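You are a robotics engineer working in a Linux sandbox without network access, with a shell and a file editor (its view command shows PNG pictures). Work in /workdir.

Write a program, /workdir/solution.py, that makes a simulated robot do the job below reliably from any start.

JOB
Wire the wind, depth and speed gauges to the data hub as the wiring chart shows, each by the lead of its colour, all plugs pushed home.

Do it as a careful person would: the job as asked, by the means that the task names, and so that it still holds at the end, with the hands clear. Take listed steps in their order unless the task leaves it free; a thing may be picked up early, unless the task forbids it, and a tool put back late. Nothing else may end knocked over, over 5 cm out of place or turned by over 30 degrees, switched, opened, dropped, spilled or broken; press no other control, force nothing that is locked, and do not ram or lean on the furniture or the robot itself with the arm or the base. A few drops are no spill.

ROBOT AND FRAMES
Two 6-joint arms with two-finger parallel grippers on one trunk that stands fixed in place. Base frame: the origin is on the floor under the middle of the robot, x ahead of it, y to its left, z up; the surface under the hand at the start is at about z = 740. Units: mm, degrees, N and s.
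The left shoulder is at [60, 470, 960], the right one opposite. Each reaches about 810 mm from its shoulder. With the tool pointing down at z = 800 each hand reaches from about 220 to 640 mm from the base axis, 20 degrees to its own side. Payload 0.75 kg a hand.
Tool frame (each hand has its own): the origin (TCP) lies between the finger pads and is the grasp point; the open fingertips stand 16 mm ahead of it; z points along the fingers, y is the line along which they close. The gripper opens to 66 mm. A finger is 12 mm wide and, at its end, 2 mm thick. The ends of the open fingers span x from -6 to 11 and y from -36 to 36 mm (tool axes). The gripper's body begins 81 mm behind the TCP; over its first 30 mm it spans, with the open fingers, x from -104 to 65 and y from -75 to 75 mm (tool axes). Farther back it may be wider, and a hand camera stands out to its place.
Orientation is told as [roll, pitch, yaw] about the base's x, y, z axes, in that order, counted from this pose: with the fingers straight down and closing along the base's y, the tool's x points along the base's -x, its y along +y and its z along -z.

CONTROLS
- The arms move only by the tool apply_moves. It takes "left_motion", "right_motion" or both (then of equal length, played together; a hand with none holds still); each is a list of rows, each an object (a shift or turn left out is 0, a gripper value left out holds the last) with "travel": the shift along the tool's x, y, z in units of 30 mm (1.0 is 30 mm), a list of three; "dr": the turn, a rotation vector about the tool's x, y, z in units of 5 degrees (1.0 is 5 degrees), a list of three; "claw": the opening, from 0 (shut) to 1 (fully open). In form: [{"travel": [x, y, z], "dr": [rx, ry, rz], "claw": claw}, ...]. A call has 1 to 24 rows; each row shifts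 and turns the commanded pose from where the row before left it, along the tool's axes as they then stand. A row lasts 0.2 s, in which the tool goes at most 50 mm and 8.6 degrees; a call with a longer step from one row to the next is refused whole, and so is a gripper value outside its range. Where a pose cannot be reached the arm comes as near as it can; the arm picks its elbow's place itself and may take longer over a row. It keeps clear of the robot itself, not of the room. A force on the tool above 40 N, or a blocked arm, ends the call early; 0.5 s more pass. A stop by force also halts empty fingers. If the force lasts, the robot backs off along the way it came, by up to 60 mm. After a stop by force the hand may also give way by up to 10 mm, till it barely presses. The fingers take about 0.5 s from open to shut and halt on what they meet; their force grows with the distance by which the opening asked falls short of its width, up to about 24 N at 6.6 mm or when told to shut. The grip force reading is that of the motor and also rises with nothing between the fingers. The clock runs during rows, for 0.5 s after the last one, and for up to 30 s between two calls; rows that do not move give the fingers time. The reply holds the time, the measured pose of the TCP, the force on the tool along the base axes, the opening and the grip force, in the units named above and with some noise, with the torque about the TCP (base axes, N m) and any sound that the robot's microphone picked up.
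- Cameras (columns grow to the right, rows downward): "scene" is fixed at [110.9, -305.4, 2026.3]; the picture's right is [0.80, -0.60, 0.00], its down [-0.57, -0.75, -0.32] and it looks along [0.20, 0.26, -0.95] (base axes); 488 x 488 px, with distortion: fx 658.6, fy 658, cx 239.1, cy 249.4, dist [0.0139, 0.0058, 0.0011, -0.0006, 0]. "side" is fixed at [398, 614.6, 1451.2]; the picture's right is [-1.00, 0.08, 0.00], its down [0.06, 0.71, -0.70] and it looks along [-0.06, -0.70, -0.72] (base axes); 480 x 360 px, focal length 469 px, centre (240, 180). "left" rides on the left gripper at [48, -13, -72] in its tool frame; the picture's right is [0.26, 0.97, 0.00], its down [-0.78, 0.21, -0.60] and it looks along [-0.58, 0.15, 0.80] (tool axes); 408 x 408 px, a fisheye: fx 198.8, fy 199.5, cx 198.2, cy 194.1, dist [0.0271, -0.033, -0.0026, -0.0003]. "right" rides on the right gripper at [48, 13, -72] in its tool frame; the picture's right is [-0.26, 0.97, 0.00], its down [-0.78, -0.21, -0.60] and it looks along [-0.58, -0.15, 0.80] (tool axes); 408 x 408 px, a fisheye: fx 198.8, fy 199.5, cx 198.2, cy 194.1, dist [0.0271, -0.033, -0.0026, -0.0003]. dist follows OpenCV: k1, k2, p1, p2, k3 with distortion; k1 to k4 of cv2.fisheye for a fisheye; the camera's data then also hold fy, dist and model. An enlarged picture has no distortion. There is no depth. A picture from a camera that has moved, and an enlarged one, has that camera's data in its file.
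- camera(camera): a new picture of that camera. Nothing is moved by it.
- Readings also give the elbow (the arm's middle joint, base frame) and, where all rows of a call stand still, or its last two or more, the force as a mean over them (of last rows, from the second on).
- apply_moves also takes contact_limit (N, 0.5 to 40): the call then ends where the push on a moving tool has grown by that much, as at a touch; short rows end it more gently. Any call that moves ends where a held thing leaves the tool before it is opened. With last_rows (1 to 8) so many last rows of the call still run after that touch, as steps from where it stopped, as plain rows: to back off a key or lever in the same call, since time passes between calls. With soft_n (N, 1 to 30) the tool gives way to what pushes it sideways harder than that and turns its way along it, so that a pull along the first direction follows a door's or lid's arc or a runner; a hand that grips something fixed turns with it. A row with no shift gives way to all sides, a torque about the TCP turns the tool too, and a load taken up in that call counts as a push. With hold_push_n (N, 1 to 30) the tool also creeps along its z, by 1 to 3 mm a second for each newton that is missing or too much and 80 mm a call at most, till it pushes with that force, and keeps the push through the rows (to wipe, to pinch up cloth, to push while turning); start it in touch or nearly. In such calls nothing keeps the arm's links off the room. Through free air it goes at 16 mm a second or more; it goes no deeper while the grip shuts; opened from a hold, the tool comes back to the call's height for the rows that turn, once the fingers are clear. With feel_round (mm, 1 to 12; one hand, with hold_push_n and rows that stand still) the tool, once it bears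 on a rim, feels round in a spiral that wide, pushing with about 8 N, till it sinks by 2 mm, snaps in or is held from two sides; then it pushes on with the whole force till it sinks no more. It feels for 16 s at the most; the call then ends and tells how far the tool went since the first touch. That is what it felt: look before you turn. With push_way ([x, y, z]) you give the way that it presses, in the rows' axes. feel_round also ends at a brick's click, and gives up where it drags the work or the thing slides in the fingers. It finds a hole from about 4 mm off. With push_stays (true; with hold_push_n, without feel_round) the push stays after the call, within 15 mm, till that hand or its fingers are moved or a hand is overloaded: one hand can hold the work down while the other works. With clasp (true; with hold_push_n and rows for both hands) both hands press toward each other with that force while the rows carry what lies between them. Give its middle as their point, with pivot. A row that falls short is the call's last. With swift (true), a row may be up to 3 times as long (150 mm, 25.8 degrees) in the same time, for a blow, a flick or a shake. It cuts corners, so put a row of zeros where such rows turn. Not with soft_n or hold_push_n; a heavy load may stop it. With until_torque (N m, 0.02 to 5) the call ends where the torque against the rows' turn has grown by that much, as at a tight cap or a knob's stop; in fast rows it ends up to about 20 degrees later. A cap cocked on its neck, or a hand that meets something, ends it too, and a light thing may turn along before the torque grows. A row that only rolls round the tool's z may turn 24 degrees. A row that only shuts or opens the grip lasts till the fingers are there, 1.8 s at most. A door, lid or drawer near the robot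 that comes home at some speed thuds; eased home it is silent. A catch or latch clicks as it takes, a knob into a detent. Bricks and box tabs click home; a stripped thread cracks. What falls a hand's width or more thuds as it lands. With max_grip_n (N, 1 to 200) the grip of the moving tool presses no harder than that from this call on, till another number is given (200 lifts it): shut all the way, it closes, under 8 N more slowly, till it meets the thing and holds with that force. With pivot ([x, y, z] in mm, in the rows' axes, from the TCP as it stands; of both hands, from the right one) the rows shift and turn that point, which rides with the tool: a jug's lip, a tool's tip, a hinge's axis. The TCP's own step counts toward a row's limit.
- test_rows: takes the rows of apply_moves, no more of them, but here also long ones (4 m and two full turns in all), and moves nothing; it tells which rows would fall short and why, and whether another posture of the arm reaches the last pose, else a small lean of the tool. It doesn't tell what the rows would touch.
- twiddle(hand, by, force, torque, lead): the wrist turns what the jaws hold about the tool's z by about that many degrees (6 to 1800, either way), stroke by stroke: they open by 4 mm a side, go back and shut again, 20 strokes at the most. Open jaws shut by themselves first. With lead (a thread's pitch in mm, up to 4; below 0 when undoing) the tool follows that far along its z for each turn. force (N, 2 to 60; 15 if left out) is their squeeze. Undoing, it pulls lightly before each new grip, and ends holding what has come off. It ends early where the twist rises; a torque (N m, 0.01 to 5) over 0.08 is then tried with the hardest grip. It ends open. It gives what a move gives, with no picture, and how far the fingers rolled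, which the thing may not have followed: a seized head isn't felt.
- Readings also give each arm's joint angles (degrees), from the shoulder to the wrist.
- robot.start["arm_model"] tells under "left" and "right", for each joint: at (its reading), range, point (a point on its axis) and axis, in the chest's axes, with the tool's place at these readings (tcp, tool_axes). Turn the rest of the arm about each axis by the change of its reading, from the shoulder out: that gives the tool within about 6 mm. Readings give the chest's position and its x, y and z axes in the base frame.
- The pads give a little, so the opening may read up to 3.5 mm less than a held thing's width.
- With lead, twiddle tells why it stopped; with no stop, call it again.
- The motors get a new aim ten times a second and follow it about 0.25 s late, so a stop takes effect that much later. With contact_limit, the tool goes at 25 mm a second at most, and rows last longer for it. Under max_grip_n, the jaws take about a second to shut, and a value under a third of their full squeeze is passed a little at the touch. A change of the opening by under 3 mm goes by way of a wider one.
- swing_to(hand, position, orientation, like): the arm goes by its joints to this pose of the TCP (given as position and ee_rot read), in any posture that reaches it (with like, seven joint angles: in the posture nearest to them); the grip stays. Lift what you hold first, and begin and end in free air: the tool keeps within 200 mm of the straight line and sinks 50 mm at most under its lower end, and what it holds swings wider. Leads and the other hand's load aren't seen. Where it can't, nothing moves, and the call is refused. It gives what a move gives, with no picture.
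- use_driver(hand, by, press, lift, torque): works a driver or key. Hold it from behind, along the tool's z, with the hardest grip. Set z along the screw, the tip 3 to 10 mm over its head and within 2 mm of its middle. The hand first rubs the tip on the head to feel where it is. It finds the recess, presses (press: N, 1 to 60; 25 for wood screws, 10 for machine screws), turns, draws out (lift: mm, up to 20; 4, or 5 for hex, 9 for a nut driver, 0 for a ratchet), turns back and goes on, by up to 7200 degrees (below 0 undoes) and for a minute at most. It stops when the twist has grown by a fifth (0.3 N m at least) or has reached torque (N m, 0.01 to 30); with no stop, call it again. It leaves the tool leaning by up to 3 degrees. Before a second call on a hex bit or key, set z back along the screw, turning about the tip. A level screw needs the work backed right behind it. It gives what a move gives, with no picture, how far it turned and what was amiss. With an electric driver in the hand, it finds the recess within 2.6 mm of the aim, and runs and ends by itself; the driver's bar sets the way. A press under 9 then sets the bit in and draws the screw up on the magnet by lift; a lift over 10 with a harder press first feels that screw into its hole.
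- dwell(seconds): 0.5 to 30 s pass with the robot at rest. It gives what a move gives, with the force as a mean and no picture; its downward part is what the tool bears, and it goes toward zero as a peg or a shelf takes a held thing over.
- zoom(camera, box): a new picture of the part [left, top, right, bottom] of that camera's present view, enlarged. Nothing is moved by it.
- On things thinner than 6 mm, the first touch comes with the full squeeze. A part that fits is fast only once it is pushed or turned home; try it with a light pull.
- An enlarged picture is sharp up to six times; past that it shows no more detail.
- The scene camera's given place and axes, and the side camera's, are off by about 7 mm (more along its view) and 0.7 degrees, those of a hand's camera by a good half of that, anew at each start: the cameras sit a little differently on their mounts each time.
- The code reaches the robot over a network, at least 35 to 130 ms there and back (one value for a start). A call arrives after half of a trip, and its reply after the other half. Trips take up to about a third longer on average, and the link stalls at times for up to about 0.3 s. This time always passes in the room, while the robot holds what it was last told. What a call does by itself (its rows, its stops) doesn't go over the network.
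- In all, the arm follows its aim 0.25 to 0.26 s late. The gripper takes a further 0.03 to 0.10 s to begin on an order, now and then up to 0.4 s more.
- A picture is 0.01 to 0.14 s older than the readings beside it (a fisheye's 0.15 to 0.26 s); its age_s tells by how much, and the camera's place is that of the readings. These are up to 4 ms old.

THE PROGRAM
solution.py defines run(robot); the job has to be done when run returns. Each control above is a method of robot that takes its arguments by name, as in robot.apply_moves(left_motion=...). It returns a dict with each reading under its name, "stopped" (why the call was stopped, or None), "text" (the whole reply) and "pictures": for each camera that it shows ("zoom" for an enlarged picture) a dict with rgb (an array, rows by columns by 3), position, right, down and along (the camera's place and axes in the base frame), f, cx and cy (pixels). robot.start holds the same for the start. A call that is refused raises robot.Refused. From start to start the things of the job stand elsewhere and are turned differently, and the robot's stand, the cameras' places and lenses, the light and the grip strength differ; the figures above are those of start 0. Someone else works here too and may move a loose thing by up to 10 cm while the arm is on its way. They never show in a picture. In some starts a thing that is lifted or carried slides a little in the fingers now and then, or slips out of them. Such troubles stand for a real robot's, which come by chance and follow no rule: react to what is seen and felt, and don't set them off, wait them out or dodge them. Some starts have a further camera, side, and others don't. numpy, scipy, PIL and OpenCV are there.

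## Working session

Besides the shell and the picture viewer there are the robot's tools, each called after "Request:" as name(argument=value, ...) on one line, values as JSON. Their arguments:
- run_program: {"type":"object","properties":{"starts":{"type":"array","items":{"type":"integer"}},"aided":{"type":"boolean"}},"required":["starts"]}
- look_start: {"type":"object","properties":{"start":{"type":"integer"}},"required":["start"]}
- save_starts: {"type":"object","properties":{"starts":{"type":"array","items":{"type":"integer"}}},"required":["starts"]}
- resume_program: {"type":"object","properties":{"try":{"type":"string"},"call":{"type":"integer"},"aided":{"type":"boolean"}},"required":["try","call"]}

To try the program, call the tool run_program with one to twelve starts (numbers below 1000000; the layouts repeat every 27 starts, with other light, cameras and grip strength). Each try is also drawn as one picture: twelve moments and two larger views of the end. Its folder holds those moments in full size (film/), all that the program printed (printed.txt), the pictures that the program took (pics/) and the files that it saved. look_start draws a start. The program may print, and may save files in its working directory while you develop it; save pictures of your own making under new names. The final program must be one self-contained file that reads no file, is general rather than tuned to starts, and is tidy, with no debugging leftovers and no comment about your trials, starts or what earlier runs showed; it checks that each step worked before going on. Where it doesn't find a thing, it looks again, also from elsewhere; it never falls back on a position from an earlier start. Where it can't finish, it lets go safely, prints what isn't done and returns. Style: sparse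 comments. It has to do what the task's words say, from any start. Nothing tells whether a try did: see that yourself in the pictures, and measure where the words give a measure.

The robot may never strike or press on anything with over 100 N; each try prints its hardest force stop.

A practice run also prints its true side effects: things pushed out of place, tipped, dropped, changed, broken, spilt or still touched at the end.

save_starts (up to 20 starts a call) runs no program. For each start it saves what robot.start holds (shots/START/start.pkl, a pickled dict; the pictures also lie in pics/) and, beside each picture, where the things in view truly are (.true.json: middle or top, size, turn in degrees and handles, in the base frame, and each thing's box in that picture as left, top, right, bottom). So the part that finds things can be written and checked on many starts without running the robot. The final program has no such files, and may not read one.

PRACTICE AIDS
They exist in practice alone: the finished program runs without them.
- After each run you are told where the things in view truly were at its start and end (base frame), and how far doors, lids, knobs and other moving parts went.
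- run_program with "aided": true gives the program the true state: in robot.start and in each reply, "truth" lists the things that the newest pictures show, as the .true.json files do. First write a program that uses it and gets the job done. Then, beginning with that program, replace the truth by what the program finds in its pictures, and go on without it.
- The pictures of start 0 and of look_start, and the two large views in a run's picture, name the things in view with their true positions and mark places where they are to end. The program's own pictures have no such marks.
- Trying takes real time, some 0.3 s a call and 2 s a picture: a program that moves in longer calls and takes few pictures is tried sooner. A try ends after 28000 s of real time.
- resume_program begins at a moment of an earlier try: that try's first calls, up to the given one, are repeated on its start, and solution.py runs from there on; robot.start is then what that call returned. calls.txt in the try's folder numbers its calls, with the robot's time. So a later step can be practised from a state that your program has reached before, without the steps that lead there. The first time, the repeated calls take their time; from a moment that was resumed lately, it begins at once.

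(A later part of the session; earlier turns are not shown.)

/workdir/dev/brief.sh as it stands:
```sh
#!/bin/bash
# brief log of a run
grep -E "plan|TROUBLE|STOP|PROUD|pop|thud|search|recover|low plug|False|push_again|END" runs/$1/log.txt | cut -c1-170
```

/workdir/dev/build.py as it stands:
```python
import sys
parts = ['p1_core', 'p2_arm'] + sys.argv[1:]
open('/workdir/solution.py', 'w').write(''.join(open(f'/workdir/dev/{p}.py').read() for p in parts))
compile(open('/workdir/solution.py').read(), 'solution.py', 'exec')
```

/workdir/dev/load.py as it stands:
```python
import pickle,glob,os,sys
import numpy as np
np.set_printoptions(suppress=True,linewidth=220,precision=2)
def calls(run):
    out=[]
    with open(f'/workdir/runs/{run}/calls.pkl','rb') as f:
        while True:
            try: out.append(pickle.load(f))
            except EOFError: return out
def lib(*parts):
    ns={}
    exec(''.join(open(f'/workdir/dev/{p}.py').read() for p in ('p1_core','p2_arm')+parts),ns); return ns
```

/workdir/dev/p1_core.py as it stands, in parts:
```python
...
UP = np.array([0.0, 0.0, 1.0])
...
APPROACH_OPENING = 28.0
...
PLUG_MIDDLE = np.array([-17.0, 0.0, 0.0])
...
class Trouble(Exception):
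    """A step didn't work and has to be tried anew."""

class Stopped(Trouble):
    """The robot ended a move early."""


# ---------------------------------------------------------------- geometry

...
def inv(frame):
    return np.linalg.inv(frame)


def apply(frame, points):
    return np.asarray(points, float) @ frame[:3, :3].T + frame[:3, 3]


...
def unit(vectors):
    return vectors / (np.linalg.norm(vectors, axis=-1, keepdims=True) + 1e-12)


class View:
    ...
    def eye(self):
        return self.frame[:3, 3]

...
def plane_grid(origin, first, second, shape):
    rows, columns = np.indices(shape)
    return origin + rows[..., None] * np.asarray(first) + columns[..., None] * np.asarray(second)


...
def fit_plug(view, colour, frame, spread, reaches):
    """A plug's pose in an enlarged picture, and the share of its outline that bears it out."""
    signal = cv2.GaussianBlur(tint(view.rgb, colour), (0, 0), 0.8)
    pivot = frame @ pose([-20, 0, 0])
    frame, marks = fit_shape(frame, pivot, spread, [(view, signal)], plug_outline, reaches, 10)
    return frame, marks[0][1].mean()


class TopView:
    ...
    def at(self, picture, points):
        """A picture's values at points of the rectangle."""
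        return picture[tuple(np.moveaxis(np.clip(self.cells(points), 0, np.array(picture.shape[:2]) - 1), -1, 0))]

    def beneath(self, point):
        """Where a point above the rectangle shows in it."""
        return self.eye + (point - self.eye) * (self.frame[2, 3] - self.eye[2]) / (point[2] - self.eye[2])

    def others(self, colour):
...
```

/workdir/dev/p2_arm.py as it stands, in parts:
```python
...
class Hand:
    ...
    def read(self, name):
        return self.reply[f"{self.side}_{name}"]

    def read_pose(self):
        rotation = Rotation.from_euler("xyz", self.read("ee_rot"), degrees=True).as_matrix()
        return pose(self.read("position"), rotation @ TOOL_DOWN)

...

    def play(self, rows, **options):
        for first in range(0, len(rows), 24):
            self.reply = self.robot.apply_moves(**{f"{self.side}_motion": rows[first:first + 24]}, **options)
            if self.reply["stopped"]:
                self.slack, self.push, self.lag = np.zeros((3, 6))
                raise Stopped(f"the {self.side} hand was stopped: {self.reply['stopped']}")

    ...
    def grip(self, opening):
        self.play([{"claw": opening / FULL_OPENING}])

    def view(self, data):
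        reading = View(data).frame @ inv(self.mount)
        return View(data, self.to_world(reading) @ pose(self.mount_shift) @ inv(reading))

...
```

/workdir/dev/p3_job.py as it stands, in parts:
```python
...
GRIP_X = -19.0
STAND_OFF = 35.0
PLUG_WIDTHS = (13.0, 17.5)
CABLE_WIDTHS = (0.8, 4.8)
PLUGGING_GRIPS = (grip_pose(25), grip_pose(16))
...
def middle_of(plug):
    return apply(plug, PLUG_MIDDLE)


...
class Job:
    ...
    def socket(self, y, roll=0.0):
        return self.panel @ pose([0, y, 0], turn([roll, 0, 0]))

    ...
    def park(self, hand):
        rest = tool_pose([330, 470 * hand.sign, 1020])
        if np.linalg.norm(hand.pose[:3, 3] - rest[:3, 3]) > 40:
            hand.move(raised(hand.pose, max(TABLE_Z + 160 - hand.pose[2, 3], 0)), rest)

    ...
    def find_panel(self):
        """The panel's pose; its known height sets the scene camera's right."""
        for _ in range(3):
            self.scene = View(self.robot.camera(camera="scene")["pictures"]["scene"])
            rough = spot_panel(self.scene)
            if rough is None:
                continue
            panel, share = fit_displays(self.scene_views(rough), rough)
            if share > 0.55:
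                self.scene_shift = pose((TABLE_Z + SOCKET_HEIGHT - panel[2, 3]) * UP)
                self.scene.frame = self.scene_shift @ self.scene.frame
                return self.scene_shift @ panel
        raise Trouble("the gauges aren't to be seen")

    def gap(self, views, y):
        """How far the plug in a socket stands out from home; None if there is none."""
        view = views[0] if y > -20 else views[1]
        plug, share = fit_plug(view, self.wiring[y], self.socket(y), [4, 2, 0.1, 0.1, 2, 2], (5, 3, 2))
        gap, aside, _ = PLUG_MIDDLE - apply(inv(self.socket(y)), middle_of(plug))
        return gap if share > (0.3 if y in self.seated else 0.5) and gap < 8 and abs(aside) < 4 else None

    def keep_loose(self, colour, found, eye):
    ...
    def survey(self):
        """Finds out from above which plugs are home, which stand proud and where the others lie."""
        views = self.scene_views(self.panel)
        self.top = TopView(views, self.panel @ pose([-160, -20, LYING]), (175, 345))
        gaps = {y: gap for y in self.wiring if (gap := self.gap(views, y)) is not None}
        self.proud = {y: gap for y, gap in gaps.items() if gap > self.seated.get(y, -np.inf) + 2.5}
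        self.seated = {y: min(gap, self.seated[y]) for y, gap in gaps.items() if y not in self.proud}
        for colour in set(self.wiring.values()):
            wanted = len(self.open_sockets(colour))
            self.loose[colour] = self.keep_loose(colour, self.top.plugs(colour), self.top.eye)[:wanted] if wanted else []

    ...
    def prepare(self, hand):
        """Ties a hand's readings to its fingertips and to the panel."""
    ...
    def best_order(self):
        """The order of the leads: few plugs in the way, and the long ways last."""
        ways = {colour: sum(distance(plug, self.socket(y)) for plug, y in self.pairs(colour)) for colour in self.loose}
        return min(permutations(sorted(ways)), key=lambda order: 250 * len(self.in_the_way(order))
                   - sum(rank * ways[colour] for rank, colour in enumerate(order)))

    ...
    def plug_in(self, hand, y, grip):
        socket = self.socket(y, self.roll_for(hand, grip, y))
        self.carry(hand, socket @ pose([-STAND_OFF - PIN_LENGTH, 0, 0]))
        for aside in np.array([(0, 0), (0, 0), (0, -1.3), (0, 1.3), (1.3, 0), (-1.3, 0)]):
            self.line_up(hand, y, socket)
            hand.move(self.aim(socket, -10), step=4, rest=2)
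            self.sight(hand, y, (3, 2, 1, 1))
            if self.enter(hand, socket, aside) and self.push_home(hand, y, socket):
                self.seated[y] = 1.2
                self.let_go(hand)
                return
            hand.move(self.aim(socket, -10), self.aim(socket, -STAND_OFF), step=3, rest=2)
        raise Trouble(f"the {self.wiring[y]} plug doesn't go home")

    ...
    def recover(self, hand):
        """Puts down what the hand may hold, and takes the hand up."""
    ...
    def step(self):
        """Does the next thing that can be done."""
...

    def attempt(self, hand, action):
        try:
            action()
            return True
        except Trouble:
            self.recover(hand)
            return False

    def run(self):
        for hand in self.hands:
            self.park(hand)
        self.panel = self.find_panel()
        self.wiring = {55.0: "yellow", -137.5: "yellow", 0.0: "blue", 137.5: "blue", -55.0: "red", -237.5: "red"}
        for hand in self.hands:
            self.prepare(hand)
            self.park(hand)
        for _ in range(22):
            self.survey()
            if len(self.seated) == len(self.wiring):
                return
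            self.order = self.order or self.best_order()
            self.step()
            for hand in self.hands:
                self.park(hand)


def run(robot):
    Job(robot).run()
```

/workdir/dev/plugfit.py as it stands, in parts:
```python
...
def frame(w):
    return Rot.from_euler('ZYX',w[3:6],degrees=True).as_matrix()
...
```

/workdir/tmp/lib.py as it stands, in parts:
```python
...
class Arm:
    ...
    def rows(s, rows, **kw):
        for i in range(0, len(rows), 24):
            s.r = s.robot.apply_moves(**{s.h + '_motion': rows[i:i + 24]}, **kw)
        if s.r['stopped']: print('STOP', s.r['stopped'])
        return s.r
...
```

View /tmp/s.png

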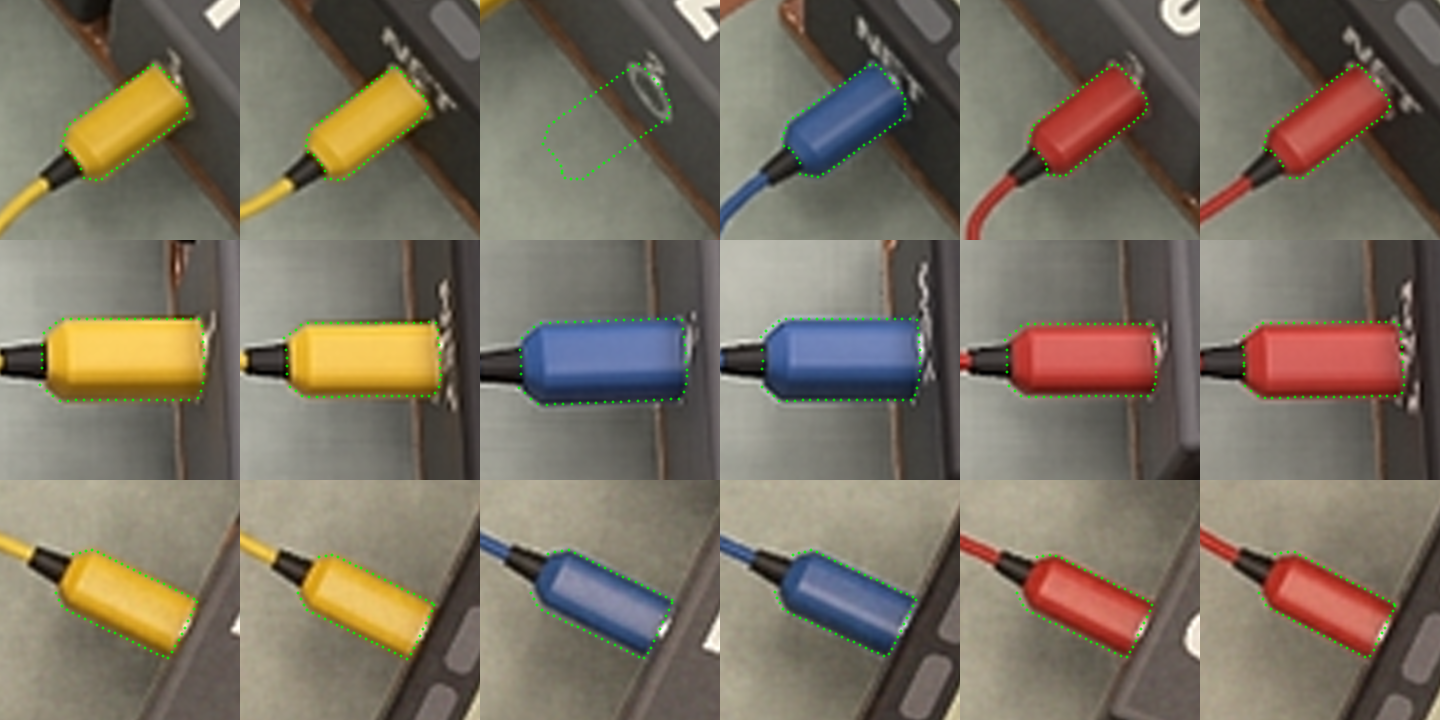

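```bash
cd /workdir && python3 - <<'E'
p='dev/p1_core.py'; s=open(p).read()
s=s.replace('''    def beneath(self, point):
        """Where a point above the rectangle shows in it."""
        return self.eye + (point - self.eye) * (self.frame[2, 3] - self.eye[2]) / (point[2] - self.eye[2])
''','''    def beneath(self, points):
        """Where points above the rectangle show in it."""
        return self.eye + (points - self.eye) * (self.frame[2, 3] - self.eye[2]) / (points[..., 2:] - self.eye[2])
''')
open(p,'w').write(s)
p='dev/p2_arm.py'; s=open(p).read()
s=s.replace('''            self.reply = self.robot.apply_moves(**{f"{self.side}_motion": rows[first:first + 24]}, **options)
''','''            try:
                self.reply = self.robot.apply_moves(**{f"{self.side}_motion": rows[first:first + 24]})
            except self.robot.Refused as refusal:
                raise Trouble(f"a move was refused: {refusal}") from refusal
''').replace("def play(self, rows, **options):","def play(self, rows):").replace("raise Stopped(","raise Trouble(")
s=s.replace('''    def view(self, data):''','''    def retreat(self):
        """Lets go and draws the hand up and toward its shoulder, whatever its posture."""
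        self.grip(APPROACH_OPENING)
        now = self.read_pose()
        way = unit(unit(self.chain.points[1] - now[:3, 3]) + 2 * UP)
        self.play([{"travel": (0.5 * way @ now[:3, :3]).tolist()}] * 5)

    def view(self, data):''')
open(p,'w').write(s)
p='dev/p1_core.py'; s=open(p).read()
s=s.replace('''class Stopped(Trouble):
    """The robot ended a move early."""


''','')
open(p,'w').write(s)
p='dev/p3_job.py'; s=open(p).read()
s=s.replace('''        plug, share = fit_plug(view, self.wiring[y], self.socket(y), [4, 2, 0.1, 0.1, 2, 2], (5, 3, 2))
        gap, aside, _ = PLUG_MIDDLE - apply(inv(self.socket(y)), middle_of(plug))
        return gap if share > (0.3 if y in self.seated else 0.5) and gap < 8 and abs(aside) < 4 else None
''','''        plug, share = fit_plug(view, self.wiring[y], self.socket(y), [4, 2, 0.1, 0.1, 2, 2], (5, 3, 3))
        gap, aside, _ = PLUG_MIDDLE - apply(inv(self.socket(y)), middle_of(plug))
        body = self.top.beneath(apply(plug, plane_grid([-28, -4, 0], [2, 0, 0], [0, 2, 0], (12, 5))))
        filled = self.top.at(self.top.masks[self.wiring[y]], body).mean()
        return gap if filled + share > (0.7 if y in self.seated else 1.3) and gap < 8 and abs(aside) < 4 else None
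''')
s=s.replace("self.seated.get(y, -np.inf) + 2.5","self.seated.get(y, -np.inf) + 2.2").replace("self.seated[y] = 1.2","self.seated[y] = 0.5")
a=s.index('    def attempt(')
s=s[:a]+'''    def attempt(self, hand, action):
        """Runs an action; if it fails, leaves the hand empty and clear."""
        try:
            action()
            return True
        except Trouble:
            try:
                self.recover(hand)
            except Trouble:
                self.held = None
                hand.retreat()
            return False

    def clear_view(self):
        for hand in self.hands:
            if not any(self.attempt(hand, lambda: self.park(hand)) for _ in range(3)):
                raise Trouble(f"the {hand.side} arm doesn't get out of the way")

    def work(self):
        self.clear_view()
        self.panel = self.find_panel()
        self.wiring = {55.0: "yellow", -137.5: "yellow", 0.0: "blue", 137.5: "blue", -55.0: "red", -237.5: "red"}
        for hand in self.hands:
            if not any(self.attempt(hand, lambda: self.prepare(hand)) for _ in range(2)):
                raise Trouble(f"the {hand.side} hand doesn't see the sockets")
            self.clear_view()
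        self.survey()
        self.order = self.best_order()
        for _ in range(MOST_STEPS):
            if len(self.seated) == len(self.wiring):
                return
            self.step()
            self.clear_view()
            self.survey()


def run(robot):
    job = Job(robot)
    try:
        job.work()
    except Trouble as trouble:
        print(f"Gave up: {trouble}.")
    for y, colour in job.wiring.items():
        if y not in job.seated:
            print(f"Not done: the {colour} plug isn't home in {y}.")
'''
s=s.replace("STAND_OFF = 35.0\n","STAND_OFF = 35.0\nMOST_STEPS = 26\n")
open(p,'w').write(s)
E
python3 dev/fake.py 014_start5 5 | tail -8; python3 dev/build.py p3_job wrap wrap2
```

```text
136 ryb     yellow (-92,156 h37) 55.0  left cost 0 open 28  direct 0.1
163 ryb     yellow (-94,-119 h-30) -137.5  right cost 0 open 28  direct 0.1
191 ryb     blue (-256,30 h90) 137.5  left cost 0 open 28  direct 0.1
207 ryb     blue (-224,40 h82) 137.5  left cost 0 open 28  direct 0.1
276 ryb     blue (-196,201 h60) 137.5  left cost 0 open 28  direct 0.1
303 ryb     blue (-79,155 h60) 0.0  left cost 0 open 28  direct 0.1
317 ryb     blue (-71,5 h-30) 0.0  left cost 0 open 28  direct 0.1
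355 ryb
```

Request:
run_program(starts=[0,1,2,6,9,11])

```text
start 0: the program ran to its end; ended at 436 s after 278 calls; force stops 0; side effects: none; picture: runs/015_start0/film.png
truly, at the start (base frame, mm): yellow lead middle [297.0, 165.0, 744.0]; yellow plug middle [406.0, 237.0, 748.0], turned -74.0 degrees; yellow plug middle [409.0, 141.0, 748.0], turned -77.0 degrees; red lead middle [295.0, 62.0, 744.0]; red plug middle [407.0, 59.0, 748.0], turned -118.0 degrees; red plug middle [386.0, -33.0, 748.0], turned -118.0 degrees; blue lead middle [332.0, -235.0, 743.0]; blue plug middle [412.0, -157.0, 748.0], turned -58.0 degrees; blue plug middle [462.0, -238.0, 748.0], turned -58.0 degrees; scrap tray middle [320.0, 335.0, 752.0], turned -90.0 degrees; new filter element middle [500.0, 328.0, 776.0], turned -90.0 degrees; red t-shirt middle [365.0, -409.0, 767.0], its own corners (two of the hem, then the upper outer ends) [[393.0, -422.0, 746.0], [404.0, -399.0, 746.0], [354.0, -317.0, 745.0], [458.0, -485.0, 745.0]], the middle of its top edge [351.0, -453.0, 745.0], 25% lying open; washing basket middle [488.0, -398.0, 765.0], turned -90.0 degrees; yellow t-shirt middle [593.0, -392.0, 778.0], its own corners (two of the hem, then the upper outer ends) [[610.0, -370.0, 745.0], [602.0, -421.0, 746.0], [630.0, -474.0, 745.0], [543.0, -344.0, 745.0]], the middle of its top edge [596.0, -421.0, 811.0], 18% lying open
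truly, at the end (base frame, mm): yellow lead middle [409.0, 7.0, 761.0]; yellow plug middle [508.0, 107.0, 782.0], turned -90.0 degrees; yellow plug middle [507.0, -85.0, 782.0], turned -91.0 degrees; red lead middle [411.0, -102.0, 759.0]; red plug middle [508.0, -3.0, 782.0], turned -89.0 degrees; red plug middle [507.0, -185.0, 782.0], turned -90.0 degrees; blue lead middle [401.0, 136.0, 762.0]; blue plug middle [508.0, 190.0, 782.0], turned -90.0 degrees; blue plug middle [508.0, 52.0, 782.0], turned -90.0 degrees; tee bolt middle [419.0, 557.0, 807.0], turned -140.0 degrees; clogged filter element middle [305.0, 535.0, 776.0], turned -90.0 degrees; red t-shirt middle [365.0, -412.0, 767.0], its own corners (two of the hem, then the upper outer ends) [[393.0, -425.0, 746.0], [404.0, -402.0, 746.0], [353.0, -320.0, 745.0], [458.0, -487.0, 745.0]], the middle of its top edge [351.0, -455.0, 745.0], 26% lying open; scrap tray middle [320.0, 335.0, 752.0], turned -90.0 degrees; washing basket middle [488.0, -400.0, 765.0], turned -90.0 degrees; new filter element middle [500.0, 328.0, 776.0], turned -90.0 degrees; filter lid middle [520.0, 662.0, 776.0], turned -90.0 degrees
calls 278 troubles 0

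start 1: the program ran to its end; ended at 421 s after 274 calls; force stops 1, the hardest at 40 N; side effects: none; picture: runs/015_start1/film.png
truly, at the start (base frame, mm): yellow lead middle [342.0, 185.0, 743.0]; yellow plug middle [463.0, 201.0, 748.0], turned -106.0 degrees; yellow plug middle [437.0, 109.0, 748.0], turned -106.0 degrees; red lead middle [293.0, -47.0, 743.0]; red plug middle [388.0, 31.0, 748.0], turned -73.0 degrees; red plug middle [415.0, -61.0, 748.0], turned -73.0 degrees; blue lead middle [276.0, -209.0, 743.0]; blue plug middle [353.0, -112.0, 748.0], turned -61.0 degrees; blue plug middle [399.0, -197.0, 748.0], turned -61.0 degrees; scrap tray middle [320.0, 335.0, 752.0], turned -90.0 degrees; new filter element middle [500.0, 328.0, 776.0], turned -90.0 degrees; red t-shirt middle [365.0, -409.0, 767.0], its own corners (two of the hem, then the upper outer ends) [[393.0, -422.0, 746.0], [404.0, -399.0, 746.0], [354.0, -317.0, 745.0], [458.0, -485.0, 745.0]], the middle of its top edge [351.0, -453.0, 745.0], 25% lying open; washing basket middle [488.0, -398.0, 765.0], turned -90.0 degrees; yellow t-shirt middle [593.0, -392.0, 778.0], its own corners (two of the hem, then the upper outer ends) [[610.0, -370.0, 745.0], [602.0, -421.0, 746.0], [630.0, -474.0, 745.0], [543.0, -344.0, 745.0]], the middle of its top edge [596.0, -421.0, 811.0], 18% lying open
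truly, at the end (base frame, mm): yellow lead middle [405.0, 12.0, 761.0]; yellow plug middle [508.0, 108.0, 783.0], turned -90.0 degrees; yellow plug middle [508.0, -85.0, 782.0], turned -91.0 degrees; red lead middle [403.0, -94.0, 761.0]; red plug middle [507.0, -3.0, 782.0], turned -90.0 degrees; red plug middle [508.0, -185.0, 783.0], turned -90.0 degrees; blue lead middle [399.0, 120.0, 762.0]; blue plug middle [508.0, 190.0, 782.0], turned -89.0 degrees; blue plug middle [507.0, 52.0, 783.0], turned -90.0 degrees; tee bolt middle [419.0, 557.0, 807.0], turned -140.0 degrees; clogged filter element middle [305.0, 535.0, 776.0], turned -90.0 degrees; red t-shirt middle [365.0, -409.0, 767.0], its own corners (two of the hem, then the upper outer ends) [[393.0, -422.0, 746.0], [404.0, -399.0, 746.0], [354.0, -317.0, 745.0], [458.0, -485.0, 745.0]], the middle of its top edge [351.0, -453.0, 745.0], 25% lying open; scrap tray middle [320.0, 335.0, 752.0], turned -90.0 degrees; washing basket middle [488.0, -398.0, 765.0], turned -90.0 degrees; new filter element middle [500.0, 328.0, 776.0], turned -90.0 degrees; filter lid middle [520.0, 662.0, 776.0], turned -90.0 degrees
calls 274 troubles 1

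start 2: the program ran to its end; ended at 454 s after 281 calls; force stops 0; side effects: none; picture: runs/015_start2/film.png
truly, at the start (base frame, mm): yellow lead middle [273.0, 159.0, 743.0]; yellow plug middle [395.0, 171.0, 748.0], turned -107.0 degrees; yellow plug middle [366.0, 80.0, 748.0], turned -107.0 degrees; red lead middle [301.0, 14.0, 743.0]; red plug middle [424.0, 18.0, 748.0], turned -111.0 degrees; red plug middle [389.0, -72.0, 748.0], turned -111.0 degrees; blue lead middle [365.0, -135.0, 743.0]; blue plug middle [479.0, -75.0, 748.0], turned -92.0 degrees; blue plug middle [476.0, -171.0, 748.0], turned -92.0 degrees; scrap tray middle [320.0, 335.0, 752.0], turned -90.0 degrees; new filter element middle [500.0, 328.0, 776.0], turned -90.0 degrees; red t-shirt middle [365.0, -409.0, 767.0], its own corners (two of the hem, then the upper outer ends) [[393.0, -422.0, 746.0], [404.0, -399.0, 746.0], [354.0, -317.0, 745.0], [458.0, -485.0, 745.0]], the middle of its top edge [351.0, -453.0, 745.0], 25% lying open; washing basket middle [488.0, -398.0, 765.0], turned -90.0 degrees
truly, at the end (base frame, mm): yellow lead middle [405.0, 13.0, 760.0]; yellow plug middle [508.0, 107.0, 782.0], turned -90.0 degrees; yellow plug middle [508.0, -85.0, 782.0], turned -90.0 degrees; red lead middle [404.0, -94.0, 759.0]; red plug middle [508.0, -3.0, 781.0], turned -90.0 degrees; red plug middle [508.0, -185.0, 782.0], turned -90.0 degrees; blue lead middle [401.0, 108.0, 762.0]; blue plug middle [508.0, 190.0, 782.0], turned -89.0 degrees; blue plug middle [508.0, 53.0, 781.0], turned -90.0 degrees; tee bolt middle [419.0, 557.0, 807.0], turned -140.0 degrees; clogged filter element middle [305.0, 535.0, 776.0], turned -90.0 degrees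; red t-shirt middle [365.0, -409.0, 767.0], its own corners (two of the hem, then the upper outer ends) [[393.0, -422.0, 746.0], [404.0, -399.0, 746.0], [354.0, -317.0, 745.0], [458.0, -485.0, 745.0]], the middle of its top edge [351.0, -453.0, 745.0], 26% lying open; scrap tray middle [320.0, 335.0, 752.0], turned -90.0 degrees; washing basket middle [488.0, -398.0, 765.0], turned -90.0 degrees; new filter element middle [500.0, 328.0, 776.0], turned -90.0 degrees; filter lid middle [520.0, 662.0, 776.0], turned -90.0 degrees
calls 281 troubles 0

start 6: the program ran to its end; ended at 742 s after 434 calls; force stops 1, the hardest at 40 N; side effects: none; picture: runs/015_start6/film.png
truly, at the start (base frame, mm): yellow lead middle [347.0, 316.0, 759.0]; yellow plug middle [466.0, 299.0, 748.0], turned -121.0 degrees; yellow plug middle [415.0, 217.0, 748.0], turned -121.0 degrees; red lead middle [307.0, 154.0, 743.0]; red plug middle [426.0, 125.0, 748.0], turned -127.0 degrees; red plug middle [369.0, 48.0, 748.0], turned -127.0 degrees; blue lead middle [338.0, -130.0, 743.0]; blue plug middle [438.0, -59.0, 748.0], turned -78.0 degrees; blue plug middle [459.0, -153.0, 748.0], turned -78.0 degrees; scrap tray middle [320.0, 385.0, 752.0], turned -90.0 degrees; new filter element middle [500.0, 378.0, 776.0], turned -90.0 degrees; red t-shirt middle [365.0, -359.0, 767.0], its own corners (two of the hem, then the upper outer ends) [[393.0, -372.0, 746.0], [404.0, -349.0, 746.0], [354.0, -267.0, 745.0], [458.0, -434.0, 745.0]], the middle of its top edge [351.0, -402.0, 745.0], 25% lying open
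truly, at the end (base frame, mm): yellow lead middle [405.0, 62.0, 764.0]; yellow plug middle [507.0, 158.0, 782.0], turned -90.0 degrees; yellow plug middle [508.0, -35.0, 782.0], turned -90.0 degrees; red lead middle [403.0, -44.0, 761.0]; red plug middle [508.0, 48.0, 782.0], turned -90.0 degrees; red plug middle [507.0, -135.0, 783.0], turned -90.0 degrees; blue lead middle [399.0, 171.0, 762.0]; blue plug middle [508.0, 240.0, 782.0], turned -90.0 degrees; blue plug middle [508.0, 102.0, 782.0], turned -89.0 degrees; clogged filter element middle [305.0, 585.0, 776.0], turned -90.0 degrees; red t-shirt middle [365.0, -359.0, 767.0], its own corners (two of the hem, then the upper outer ends) [[393.0, -372.0, 746.0], [404.0, -349.0, 746.0], [354.0, -267.0, 745.0], [458.0, -434.0, 745.0]], the middle of its top edge [351.0, -402.0, 745.0], 25% lying open; scrap tray middle [320.0, 385.0, 752.0], turned -90.0 degrees; new filter element middle [500.0, 378.0, 776.0], turned -90.0 degrees; washing basket middle [488.0, -348.0, 765.0], turned -90.0 degrees; yellow t-shirt middle [593.0, -341.0, 778.0], its own corners (two of the hem, then the upper outer ends) [[610.0, -319.0, 745.0], [602.0, -371.0, 746.0], [630.0, -424.0, 745.0], [543.0, -294.0, 745.0]], the middle of its top edge [596.0, -371.0, 811.0], 18% lying open; filter lid middle [520.0, 712.0, 776.0], turned -90.0 degrees
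calls 434 troubles 19

start 9: the program ran to its end; ended at 411 s after 261 calls; force stops 0; side effects: none; picture: runs/015_start9/film.png
truly, at the start (base frame, mm): yellow lead middle [279.0, 244.0, 743.0]; yellow plug middle [402.0, 241.0, 748.0], turned -115.0 degrees; yellow plug middle [361.0, 153.0, 748.0], turned -115.0 degrees; red lead middle [320.0, -40.0, 743.0]; red plug middle [386.0, 64.0, 748.0], turned -55.0 degrees; red plug middle [441.0, -15.0, 748.0], turned -55.0 degrees; blue lead middle [310.0, -170.0, 743.0]; blue plug middle [392.0, -80.0, 748.0], turned -65.0 degrees; blue plug middle [434.0, -166.0, 748.0], turned -64.0 degrees; red t-shirt middle [365.0, -359.0, 767.0], its own corners (two of the hem, then the upper outer ends) [[393.0, -372.0, 746.0], [404.0, -349.0, 746.0], [354.0, -267.0, 745.0], [458.0, -435.0, 745.0]], the middle of its top edge [351.0, -403.0, 745.0], 26% lying open; washing basket middle [488.0, -348.0, 765.0], turned -90.0 degrees; scrap tray middle [320.0, 385.0, 752.0], turned -90.0 degrees; new filter element middle [500.0, 378.0, 776.0], turned -90.0 degrees; yellow t-shirt middle [593.0, -342.0, 778.0], its own corners (two of the hem, then the upper outer ends) [[610.0, -320.0, 745.0], [602.0, -371.0, 746.0], [630.0, -424.0, 745.0], [543.0, -294.0, 745.0]], the middle of its top edge [596.0, -371.0, 811.0], 18% lying open
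truly, at the end (base frame, mm): yellow lead middle [405.0, 60.0, 760.0]; yellow plug middle [508.0, 157.0, 782.0], turned -90.0 degrees; yellow plug middle [508.0, -35.0, 782.0], turned -90.0 degrees; red lead middle [404.0, -44.0, 761.0]; red plug middle [508.0, 47.0, 782.0], turned -89.0 degrees; red plug middle [508.0, -135.0, 782.0], turned -90.0 degrees; blue lead middle [399.0, 171.0, 761.0]; blue plug middle [508.0, 240.0, 782.0], turned -90.0 degrees; blue plug middle [508.0, 102.0, 782.0], turned -89.0 degrees; tee bolt middle [419.0, 607.0, 807.0], turned -140.0 degrees; clogged filter element middle [305.0, 585.0, 776.0], turned -90.0 degrees; red t-shirt middle [365.0, -359.0, 767.0], its own corners (two of the hem, then the upper outer ends) [[393.0, -372.0, 746.0], [404.0, -349.0, 746.0], [354.0, -267.0, 745.0], [458.0, -435.0, 745.0]], the middle of its top edge [351.0, -403.0, 745.0], 26% lying open; scrap tray middle [320.0, 385.0, 752.0], turned -90.0 degrees; new filter element middle [500.0, 378.0, 776.0], turned -90.0 degrees; washing basket middle [488.0, -348.0, 765.0], turned -90.0 degrees; yellow t-shirt middle [593.0, -342.0, 778.0], its own corners (two of the hem, then the upper outer ends) [[610.0, -320.0, 745.0], [602.0, -371.0, 746.0], [630.0, -424.0, 745.0], [543.0, -294.0, 745.0]], the middle of its top edge [596.0, -371.0, 811.0], 18% lying open
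calls 261 troubles 2

start 11: the program ran to its end; ended at 441 s after 271 calls; force stops 0; side effects: none; picture: runs/015_start11/film.png
truly, at the start (base frame, mm): yellow lead middle [329.0, 75.0, 744.0]; yellow plug middle [449.0, 102.0, 748.0], turned -104.0 degrees; yellow plug middle [430.0, 6.0, 748.0], turned -95.0 degrees; red lead middle [292.0, -23.0, 743.0]; red plug middle [388.0, 58.0, 748.0], turned -73.0 degrees; red plug middle [411.0, -36.0, 748.0], turned -75.0 degrees; blue lead middle [253.0, -178.0, 743.0]; blue plug middle [342.0, -93.0, 748.0], turned -69.0 degrees; blue plug middle [376.0, -183.0, 748.0], turned -69.0 degrees; red t-shirt middle [365.0, -409.0, 767.0], its own corners (two of the hem, then the upper outer ends) [[393.0, -422.0, 746.0], [404.0, -399.0, 746.0], [354.0, -317.0, 745.0], [458.0, -485.0, 745.0]], the middle of its top edge [351.0, -453.0, 745.0], 25% lying open; scrap tray middle [320.0, 335.0, 752.0], turned -90.0 degrees; washing basket middle [488.0, -398.0, 765.0], turned -90.0 degrees; new filter element middle [500.0, 328.0, 776.0], turned -90.0 degrees
truly, at the end (base frame, mm): yellow lead middle [411.0, -10.0, 758.0]; yellow plug middle [508.0, 107.0, 782.0], turned -89.0 degrees; yellow plug middle [508.0, -85.0, 782.0], turned -90.0 degrees; red lead middle [421.0, -60.0, 765.0]; red plug middle [507.0, -3.0, 782.0], turned -90.0 degrees; red plug middle [508.0, -185.0, 782.0], turned 92.0 degrees; blue lead middle [405.0, 99.0, 761.0]; blue plug middle [507.0, 189.0, 781.0], turned -89.0 degrees; blue plug middle [508.0, 53.0, 782.0], turned -90.0 degrees; tee bolt middle [419.0, 557.0, 807.0], turned -140.0 degrees; clogged filter element middle [305.0, 535.0, 776.0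], turned -90.0 degrees; red t-shirt middle [365.0, -409.0, 767.0], its own corners (two of the hem, then the upper outer ends) [[393.0, -422.0, 746.0], [404.0, -399.0, 746.0], [354.0, -317.0, 745.0], [458.0, -485.0, 745.0]], the middle of its top edge [351.0, -453.0, 745.0], 25% lying open; scrap tray middle [320.0, 335.0, 752.0], turned -90.0 degrees; washing basket middle [488.0, -398.0, 765.0], turned -90.0 degrees; new filter element middle [500.0, 328.0, 776.0], turned -90.0 degrees; filter lid middle [520.0, 662.0, 776.0], turned -90.0 degrees
calls 271 troubles 0
```

```bash
cd /workdir; ls -la --time-style=full-iso runs/015_start*/log.txt | cut -c30-; for s in 0 1 2 6 9 11; do echo == $s; dev/brief.sh 015_start$s | sed 's/; the commanded pose is now the measured one//'; done
```

```text
0 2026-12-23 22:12:24.001717576 +0000 runs/015_start0/log.txt
3 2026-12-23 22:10:55.133017712 +0000 runs/015_start1/log.txt
7 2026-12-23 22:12:12.408582044 +0000 runs/015_start11/log.txt
0 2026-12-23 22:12:09.554829003 +0000 runs/015_start2/log.txt
0 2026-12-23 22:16:09.326182181 +0000 runs/015_start6/log.txt
6 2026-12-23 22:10:36.292245826 +0000 runs/015_start9/log.txt
== 0
[ 27   40] plan blue (-114,-210 h30) -> 137.5: right pitch 15 ASIDE RELAY to (-240,-70 h60)
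[ 43   72] plan red (-140,-86 h-30) -> -237.5: right pitch 25 roll 0
[ 71  114] plan red (-44,9 h30) -> -55.0: left pitch 25 roll -5
[108  170] plan yellow (-102,60 h82) -> -137.5: left pitch 15 RELAY to (-80,-10 h15)
[125  203] plan yellow (-162,81 h67) -> 55.0: left pitch 25 roll 0
[153  246] plan yellow (-62,-4 h52) -> -137.5: right pitch 25 roll 0
[189  300] plan blue (-64,-290 h7) -> 0.0: right pitch 16 roll 25
[231  360] plan blue (-267,4 h120) -> 137.5: right pitch 25 RELAY to (-200,80 h90)
[249  392] plan blue (-197,75 h90) -> 137.5: left pitch 25 roll 0
[278  436] END
== 1
[ 27   40] plan blue (-174,-165 h30) -> 137.5: right pitch 15 ASIDE RELAY to (-230,5 h75)
[ 44   72] plan blue (-125,-249 h0) -> 0.0: right pitch 15 ASIDE RELAY to (-170,-280 h-30)
[ 56   94]    STOP stopped in row 1 (right hand): the force on the tool passed its limit at 40 N (the readings are from after the stop); the commanded pose is now the mea
[ 56   94] put_down TROUBLE the right hand was stopped: stopped in row 1 (right hand): the force on the tool passed its limit at 40 N (the readings are from after the sto
[ 60   99] recover 
[ 63  102] plan red (-111,-114 h15) -> -237.5: right pitch 25 roll 0
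[ 94  148] plan red (-135,-22 h53) -> -55.0: right pitch 25 roll 5
[127  200] plan yellow (-88,56 h-15) -> -137.5: left pitch 25 RELAY to (-70,-115 h-45)
[144  233] plan yellow (-56,146 h23) -> 55.0: left pitch 25 roll 0
[178  283] plan yellow (-63,-110 h-37) -> -137.5: right pitch 25 roll 0
[209  326] plan blue (-165,-286 h-30) -> 0.0: right pitch 25 roll 20
[242  375] plan blue (-236,54 h75) -> 137.5: left pitch 25 roll 0
[274  421] END
== 2
[ 27   40] plan blue (-46,-127 h0) -> 137.5: right pitch 15 ASIDE RELAY to (-230,-145 h90)
[ 45   76] plan blue (-51,-224 h23) -> 0.0: right pitch 15 ASIDE RELAY to (-170,-280 h0)
[ 61  105] plan red (-138,-124 h-22) -> -237.5: right pitch 25 roll 0
[ 90  149] plan blue (-199,-152 h15) -> 137.5: right pitch 15 ASIDE cost 2 open 27 RELAY to (-230,-70 h60)
[107  181] plan blue (-188,-117 h23) -> 137.5: right pitch 15 ASIDE RELAY to (-230,-40 h60)
[124  214] plan red (-218,10 h75) -> -55.0: left pitch 25 roll -5
[152  259] plan yellow (-159,27 h-15) -> -137.5: left pitch 25 RELAY to (-70,-115 h-30)
[169  290] plan yellow (-125,117 h30) -> 55.0: left pitch 25 roll 0
[196  329] plan yellow (-68,-115 h-22) -> -137.5: right pitch 25 roll 0
[224  370] plan blue (-165,-280 h-15) -> 0.0: right pitch 16 roll 30
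[253  414] plan blue (-189,-13 h15) -> 137.5: left pitch 25 roll 0
[281  454] END
== 6
[ 30   41] plan blue (-88,-161 h15) -> 137.5: right pitch 15 ASIDE RELAY to (-230,-100 h75)
[ 48   75] plan blue (-66,-256 h7) -> 0.0: right pitch 15 ASIDE RELAY to (-230,-250 h-60)
[ 64  106] plan red (-156,-52 h-38) -> -237.5: left pitch 25 RELAY to (-120,-175 h-60)
[ 82  140] plan red (-115,-169 h-53) -> -237.5: right pitch 25 roll 0
[114  188] plan red (-89,12 h52) -> -55.0: left pitch 25 roll 0
[142  233] plan yellow (-109,115 h-30) -> -137.5: left pitch 16 roll -25
[177  286] plan yellow (-96,117 h60) -> 55.0: left pitch 25 roll 0
[205  328] plan blue (-234,-242 h-30) -> 0.0: right pitch 15 RELAY to (-210,-220 h-30)
[221  354] plan blue (-214,-215 h-23) -> 0.0: left pitch 25 roll 0
[224  363] locate TROUBLE the blue plug has moved out of reach
[224  363] pick TROUBLE the blue plug has moved out of reach
[227  367] recover 
[231  373] plan blue (-214,-215 h-23) -> 0.0: left pitch 15 CABLE41 cost 35 open 16 RELAY to (-254,-107 h-70)
[238  388]    STOP stopped in row 1 (left hand): the force on the tool passed its limit at 40 N (the readings are from after the stop); the commanded pose is now the meas
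[238  388] pick TROUBLE the left hand was stopped: stopped in row 1 (left hand): the force on the tool passed its limit at 40 N (the readings are from after the stop); th
[241  391] recover 
[245  398] plan blue (-214,-215 h-23) -> 0.0: left pitch 15 CABLE61 cost 37 open 16 RELAY to (-261,-88 h-70)
[252  412] pick TROUBLE the fingers closed to 0.0 mm
[255  417] recover 
[259  424] plan blue (-214,-215 h-23) -> 0.0: left pitch 15 CABLE81 cost 40 open 16 RELAY to (-268,-69 h-70)
[266  437] pick TROUBLE the fingers closed to 0.0 mm
[269  441] recover 
[273  448] plan blue (-214,-215 h-23) -> 0.0: left pitch 15 CABLE101 cost 42 open 16 RELAY to (-275,-50 h-70)
[276  457] locate_cable TROUBLE the blue cable isn't where it was
[276  457] pick TROUBLE the blue cable isn't where it was
[279  460] recover 
[283  467] plan blue (-214,-215 h-23) -> 0.0: left pitch 15 CABLE121 cost 45 open 16 RELAY to (-257,-27 h-77)
[286  475] locate_cable TROUBLE the blue cable isn't where it was
[286  475] pick TROUBLE the blue cable isn't where it was
[289  479] recover 
[293  485] plan blue (-214,-215 h-23) -> 0.0: left pitch 15 CABLE141 cost 47 open 16 RELAY to (-262,-8 h-77)
[295  494] pick TROUBLE the left hand fell short
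[298  497] recover 
[302  504] plan blue (-214,-215 h-23) -> 0.0: left pitch 15 CABLE161 cost 49 open 16 RELAY to (-266,12 h-77)
[304  512] pick TROUBLE the left hand fell short
[307  515] recover 
[311  522] plan blue (-214,-215 h-23) -> 0.0: left pitch 0 CABLE181 cost 52 open 16 RELAY to (-271,31 h-77)
[313  530] pick TROUBLE the left hand fell short
[316  533] recover 
[320  540] plan blue (-214,-215 h-23) -> 0.0: left pitch 15 CABLE201 cost 54 open 16 RELAY to (-238,55 h-85)
[322  548] pick TROUBLE the left hand fell short
[325  552] recover 
[329  558] plan blue (-214,-215 h-23) -> 0.0: left pitch 15 CABLE221 cost 57 open 16 RELAY to (-240,75 h-85)
[331  567] pick TROUBLE the left hand fell short
[334  570] recover 
[338  576] plan blue (-214,-215 h-23) -> 0.0: left pitch 15 CABLE241 cost 59 open 16 RELAY to (-241,95 h-85)
[340  585] pick TROUBLE the left hand fell short
[343  588] recover 
[347  595] plan blue (-214,-215 h-23) -> 0.0: left pitch 25 cost 60 open 28 roll 0
[350  604] locate TROUBLE the blue plug has moved out of reach
[350  604] pick TROUBLE the blue plug has moved out of reach
[353  607] recover 
[357  614] plan blue (-214,-215 h-23) -> 0.0: left pitch 0 CABLE261 cost 61 open 16 RELAY to (-243,115 h-85)
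[359  623] pick TROUBLE the left hand fell short
[362  626] recover 
[366  633] plan blue (-214,-215 h-23) -> 0.0: left pitch 0 CABLE281 cost 64 open 16 RELAY to (-245,135 h-85)
[368  642] pick TROUBLE the left hand fell short
[371  645] recover 
[375  652] plan NONE blue (-214,-215 h-23) -> 0.0 False 70
[375  652] plan blue (-229,-93 h7) -> 137.5: left pitch 25 roll 0
[404  695] plan blue (-200,-130 h-90) -> 0.0: left pitch 25 roll 0
[434  742] END
== 9
[ 27   40] plan blue (-134,-184 h22) -> 137.5: right pitch 15 ASIDE RELAY to (-230,-40 h75)
[ 44   73] plan red (-85,-118 h37) -> -237.5: right pitch 25 roll 0
[ 72  116] plan red (-139,-40 h52) -> -55.0: left pitch 25 roll 0
[ 99  158] plan yellow (-164,51 h-23) -> -137.5: left pitch 16 roll -20
[129  203] plan yellow (-119,125 h60) -> 55.0: left pitch 25 roll 0
[160  246] plan blue (-90,-268 h-0) -> 0.0: right pitch 15 RELAY to (-190,-220 h-30)
[176  273] plan blue (-194,-216 h-15) -> 0.0: left pitch 25 roll 0
[179  282] locate TROUBLE the blue plug has moved out of reach
[179  282] pick TROUBLE the blue plug has moved out of reach
[182  286] recover 
[186  293] plan blue (-194,-216 h-15) -> 0.0: left pitch 15 CABLE41 cost 35 open 16 RELAY to (-266,-128 h-51)
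[203  325] plan blue (-226,-43 h-15) -> 137.5: left pitch 25 roll 0
[230  365] plan blue (-225,-125 h-98) -> 0.0: left pitch 25 roll 0
[261  411] END
== 11
[ 27   42] plan red (-115,-89 h15) -> -237.5: right pitch 15 ASIDE RELAY to (-70,-190 h-15)
[ 44   73] plan red (-137,5 h15) -> -55.0: left pitch 15 ASIDE RELAY to (-240,-70 h75)
[ 62  108] plan yellow (-156,1 h30) -> 55.0: left pitch 25 roll 0
[ 90  152] plan yellow (-109,-92 h-30) -> -137.5: right pitch 25 roll 0
[119  197] plan blue (-150,-235 h22) -> 0.0: right pitch 16 roll 30
[148  242] plan blue (-191,-89 h22) -> 137.5: left pitch 25 roll 0
[177  289] plan red (-27,178 h22) -> -55.0: left pitch 25 roll -5
[201  330] enter False [0. 0.] [ 0.1 -4.2  1.7]
[222  360] plan red (-97,-109 h-60) -> -237.5: left pitch 15 CABLE41 cost 35 open 16 RELAY to (-254,-2 h-35)
[238  391] plan red (-259,-62 h-75) -> -237.5: right pitch 25 roll 0
[271  441] END
```

```bash
cd /workdir; ls; ls dev; wc -l dev/*.py solution.py; ls runs
```

```text
dev
pics
runs
shots
solution.py
start0
tmp
ba.py
ba2.py
base.py
brief.sh
build.py
e1.py
e2.py
e3.py
e4.py
e5.py
fake.py
geo.py
kin.py
load.py
old_p3.py
p1_core.py
p2_arm.py
p3_job.py
plot.py
plugfit.py
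sheet.py
view.py
wrap.py
wrap2.py
x1.py
x2.py
    95 dev/ba.py
    60 dev/ba2.py
    54 dev/base.py
     4 dev/build.py
    35 dev/e1.py
    20 dev/e2.py
    26 dev/e3.py
    14 dev/e4.py
    20 dev/e5.py
    34 dev/fake.py
    35 dev/geo.py
    31 dev/kin.py
    12 dev/load.py
   322 dev/old_p3.py
   495 dev/p1_core.py
   221 dev/p2_arm.py
   560 dev/p3_job.py
    13 dev/plot.py
    65 dev/plugfit.py
    13 dev/sheet.py
     7 dev/view.py
    53 dev/wrap.py
    53 dev/wrap2.py
    92 dev/x1.py
    35 dev/x2.py
  1382 solution.py
  3751 total
003_start0
004_start0
005_start0
006_start0
007_start0
007_start1
007_start2
007_start3
008_start0
009_start0
010_start0
011_start0
012_start0
013_start0
014_start0
014_start5
014_start8
015_start0
015_start1
015_start11
015_start2
015_start6
015_start9
```

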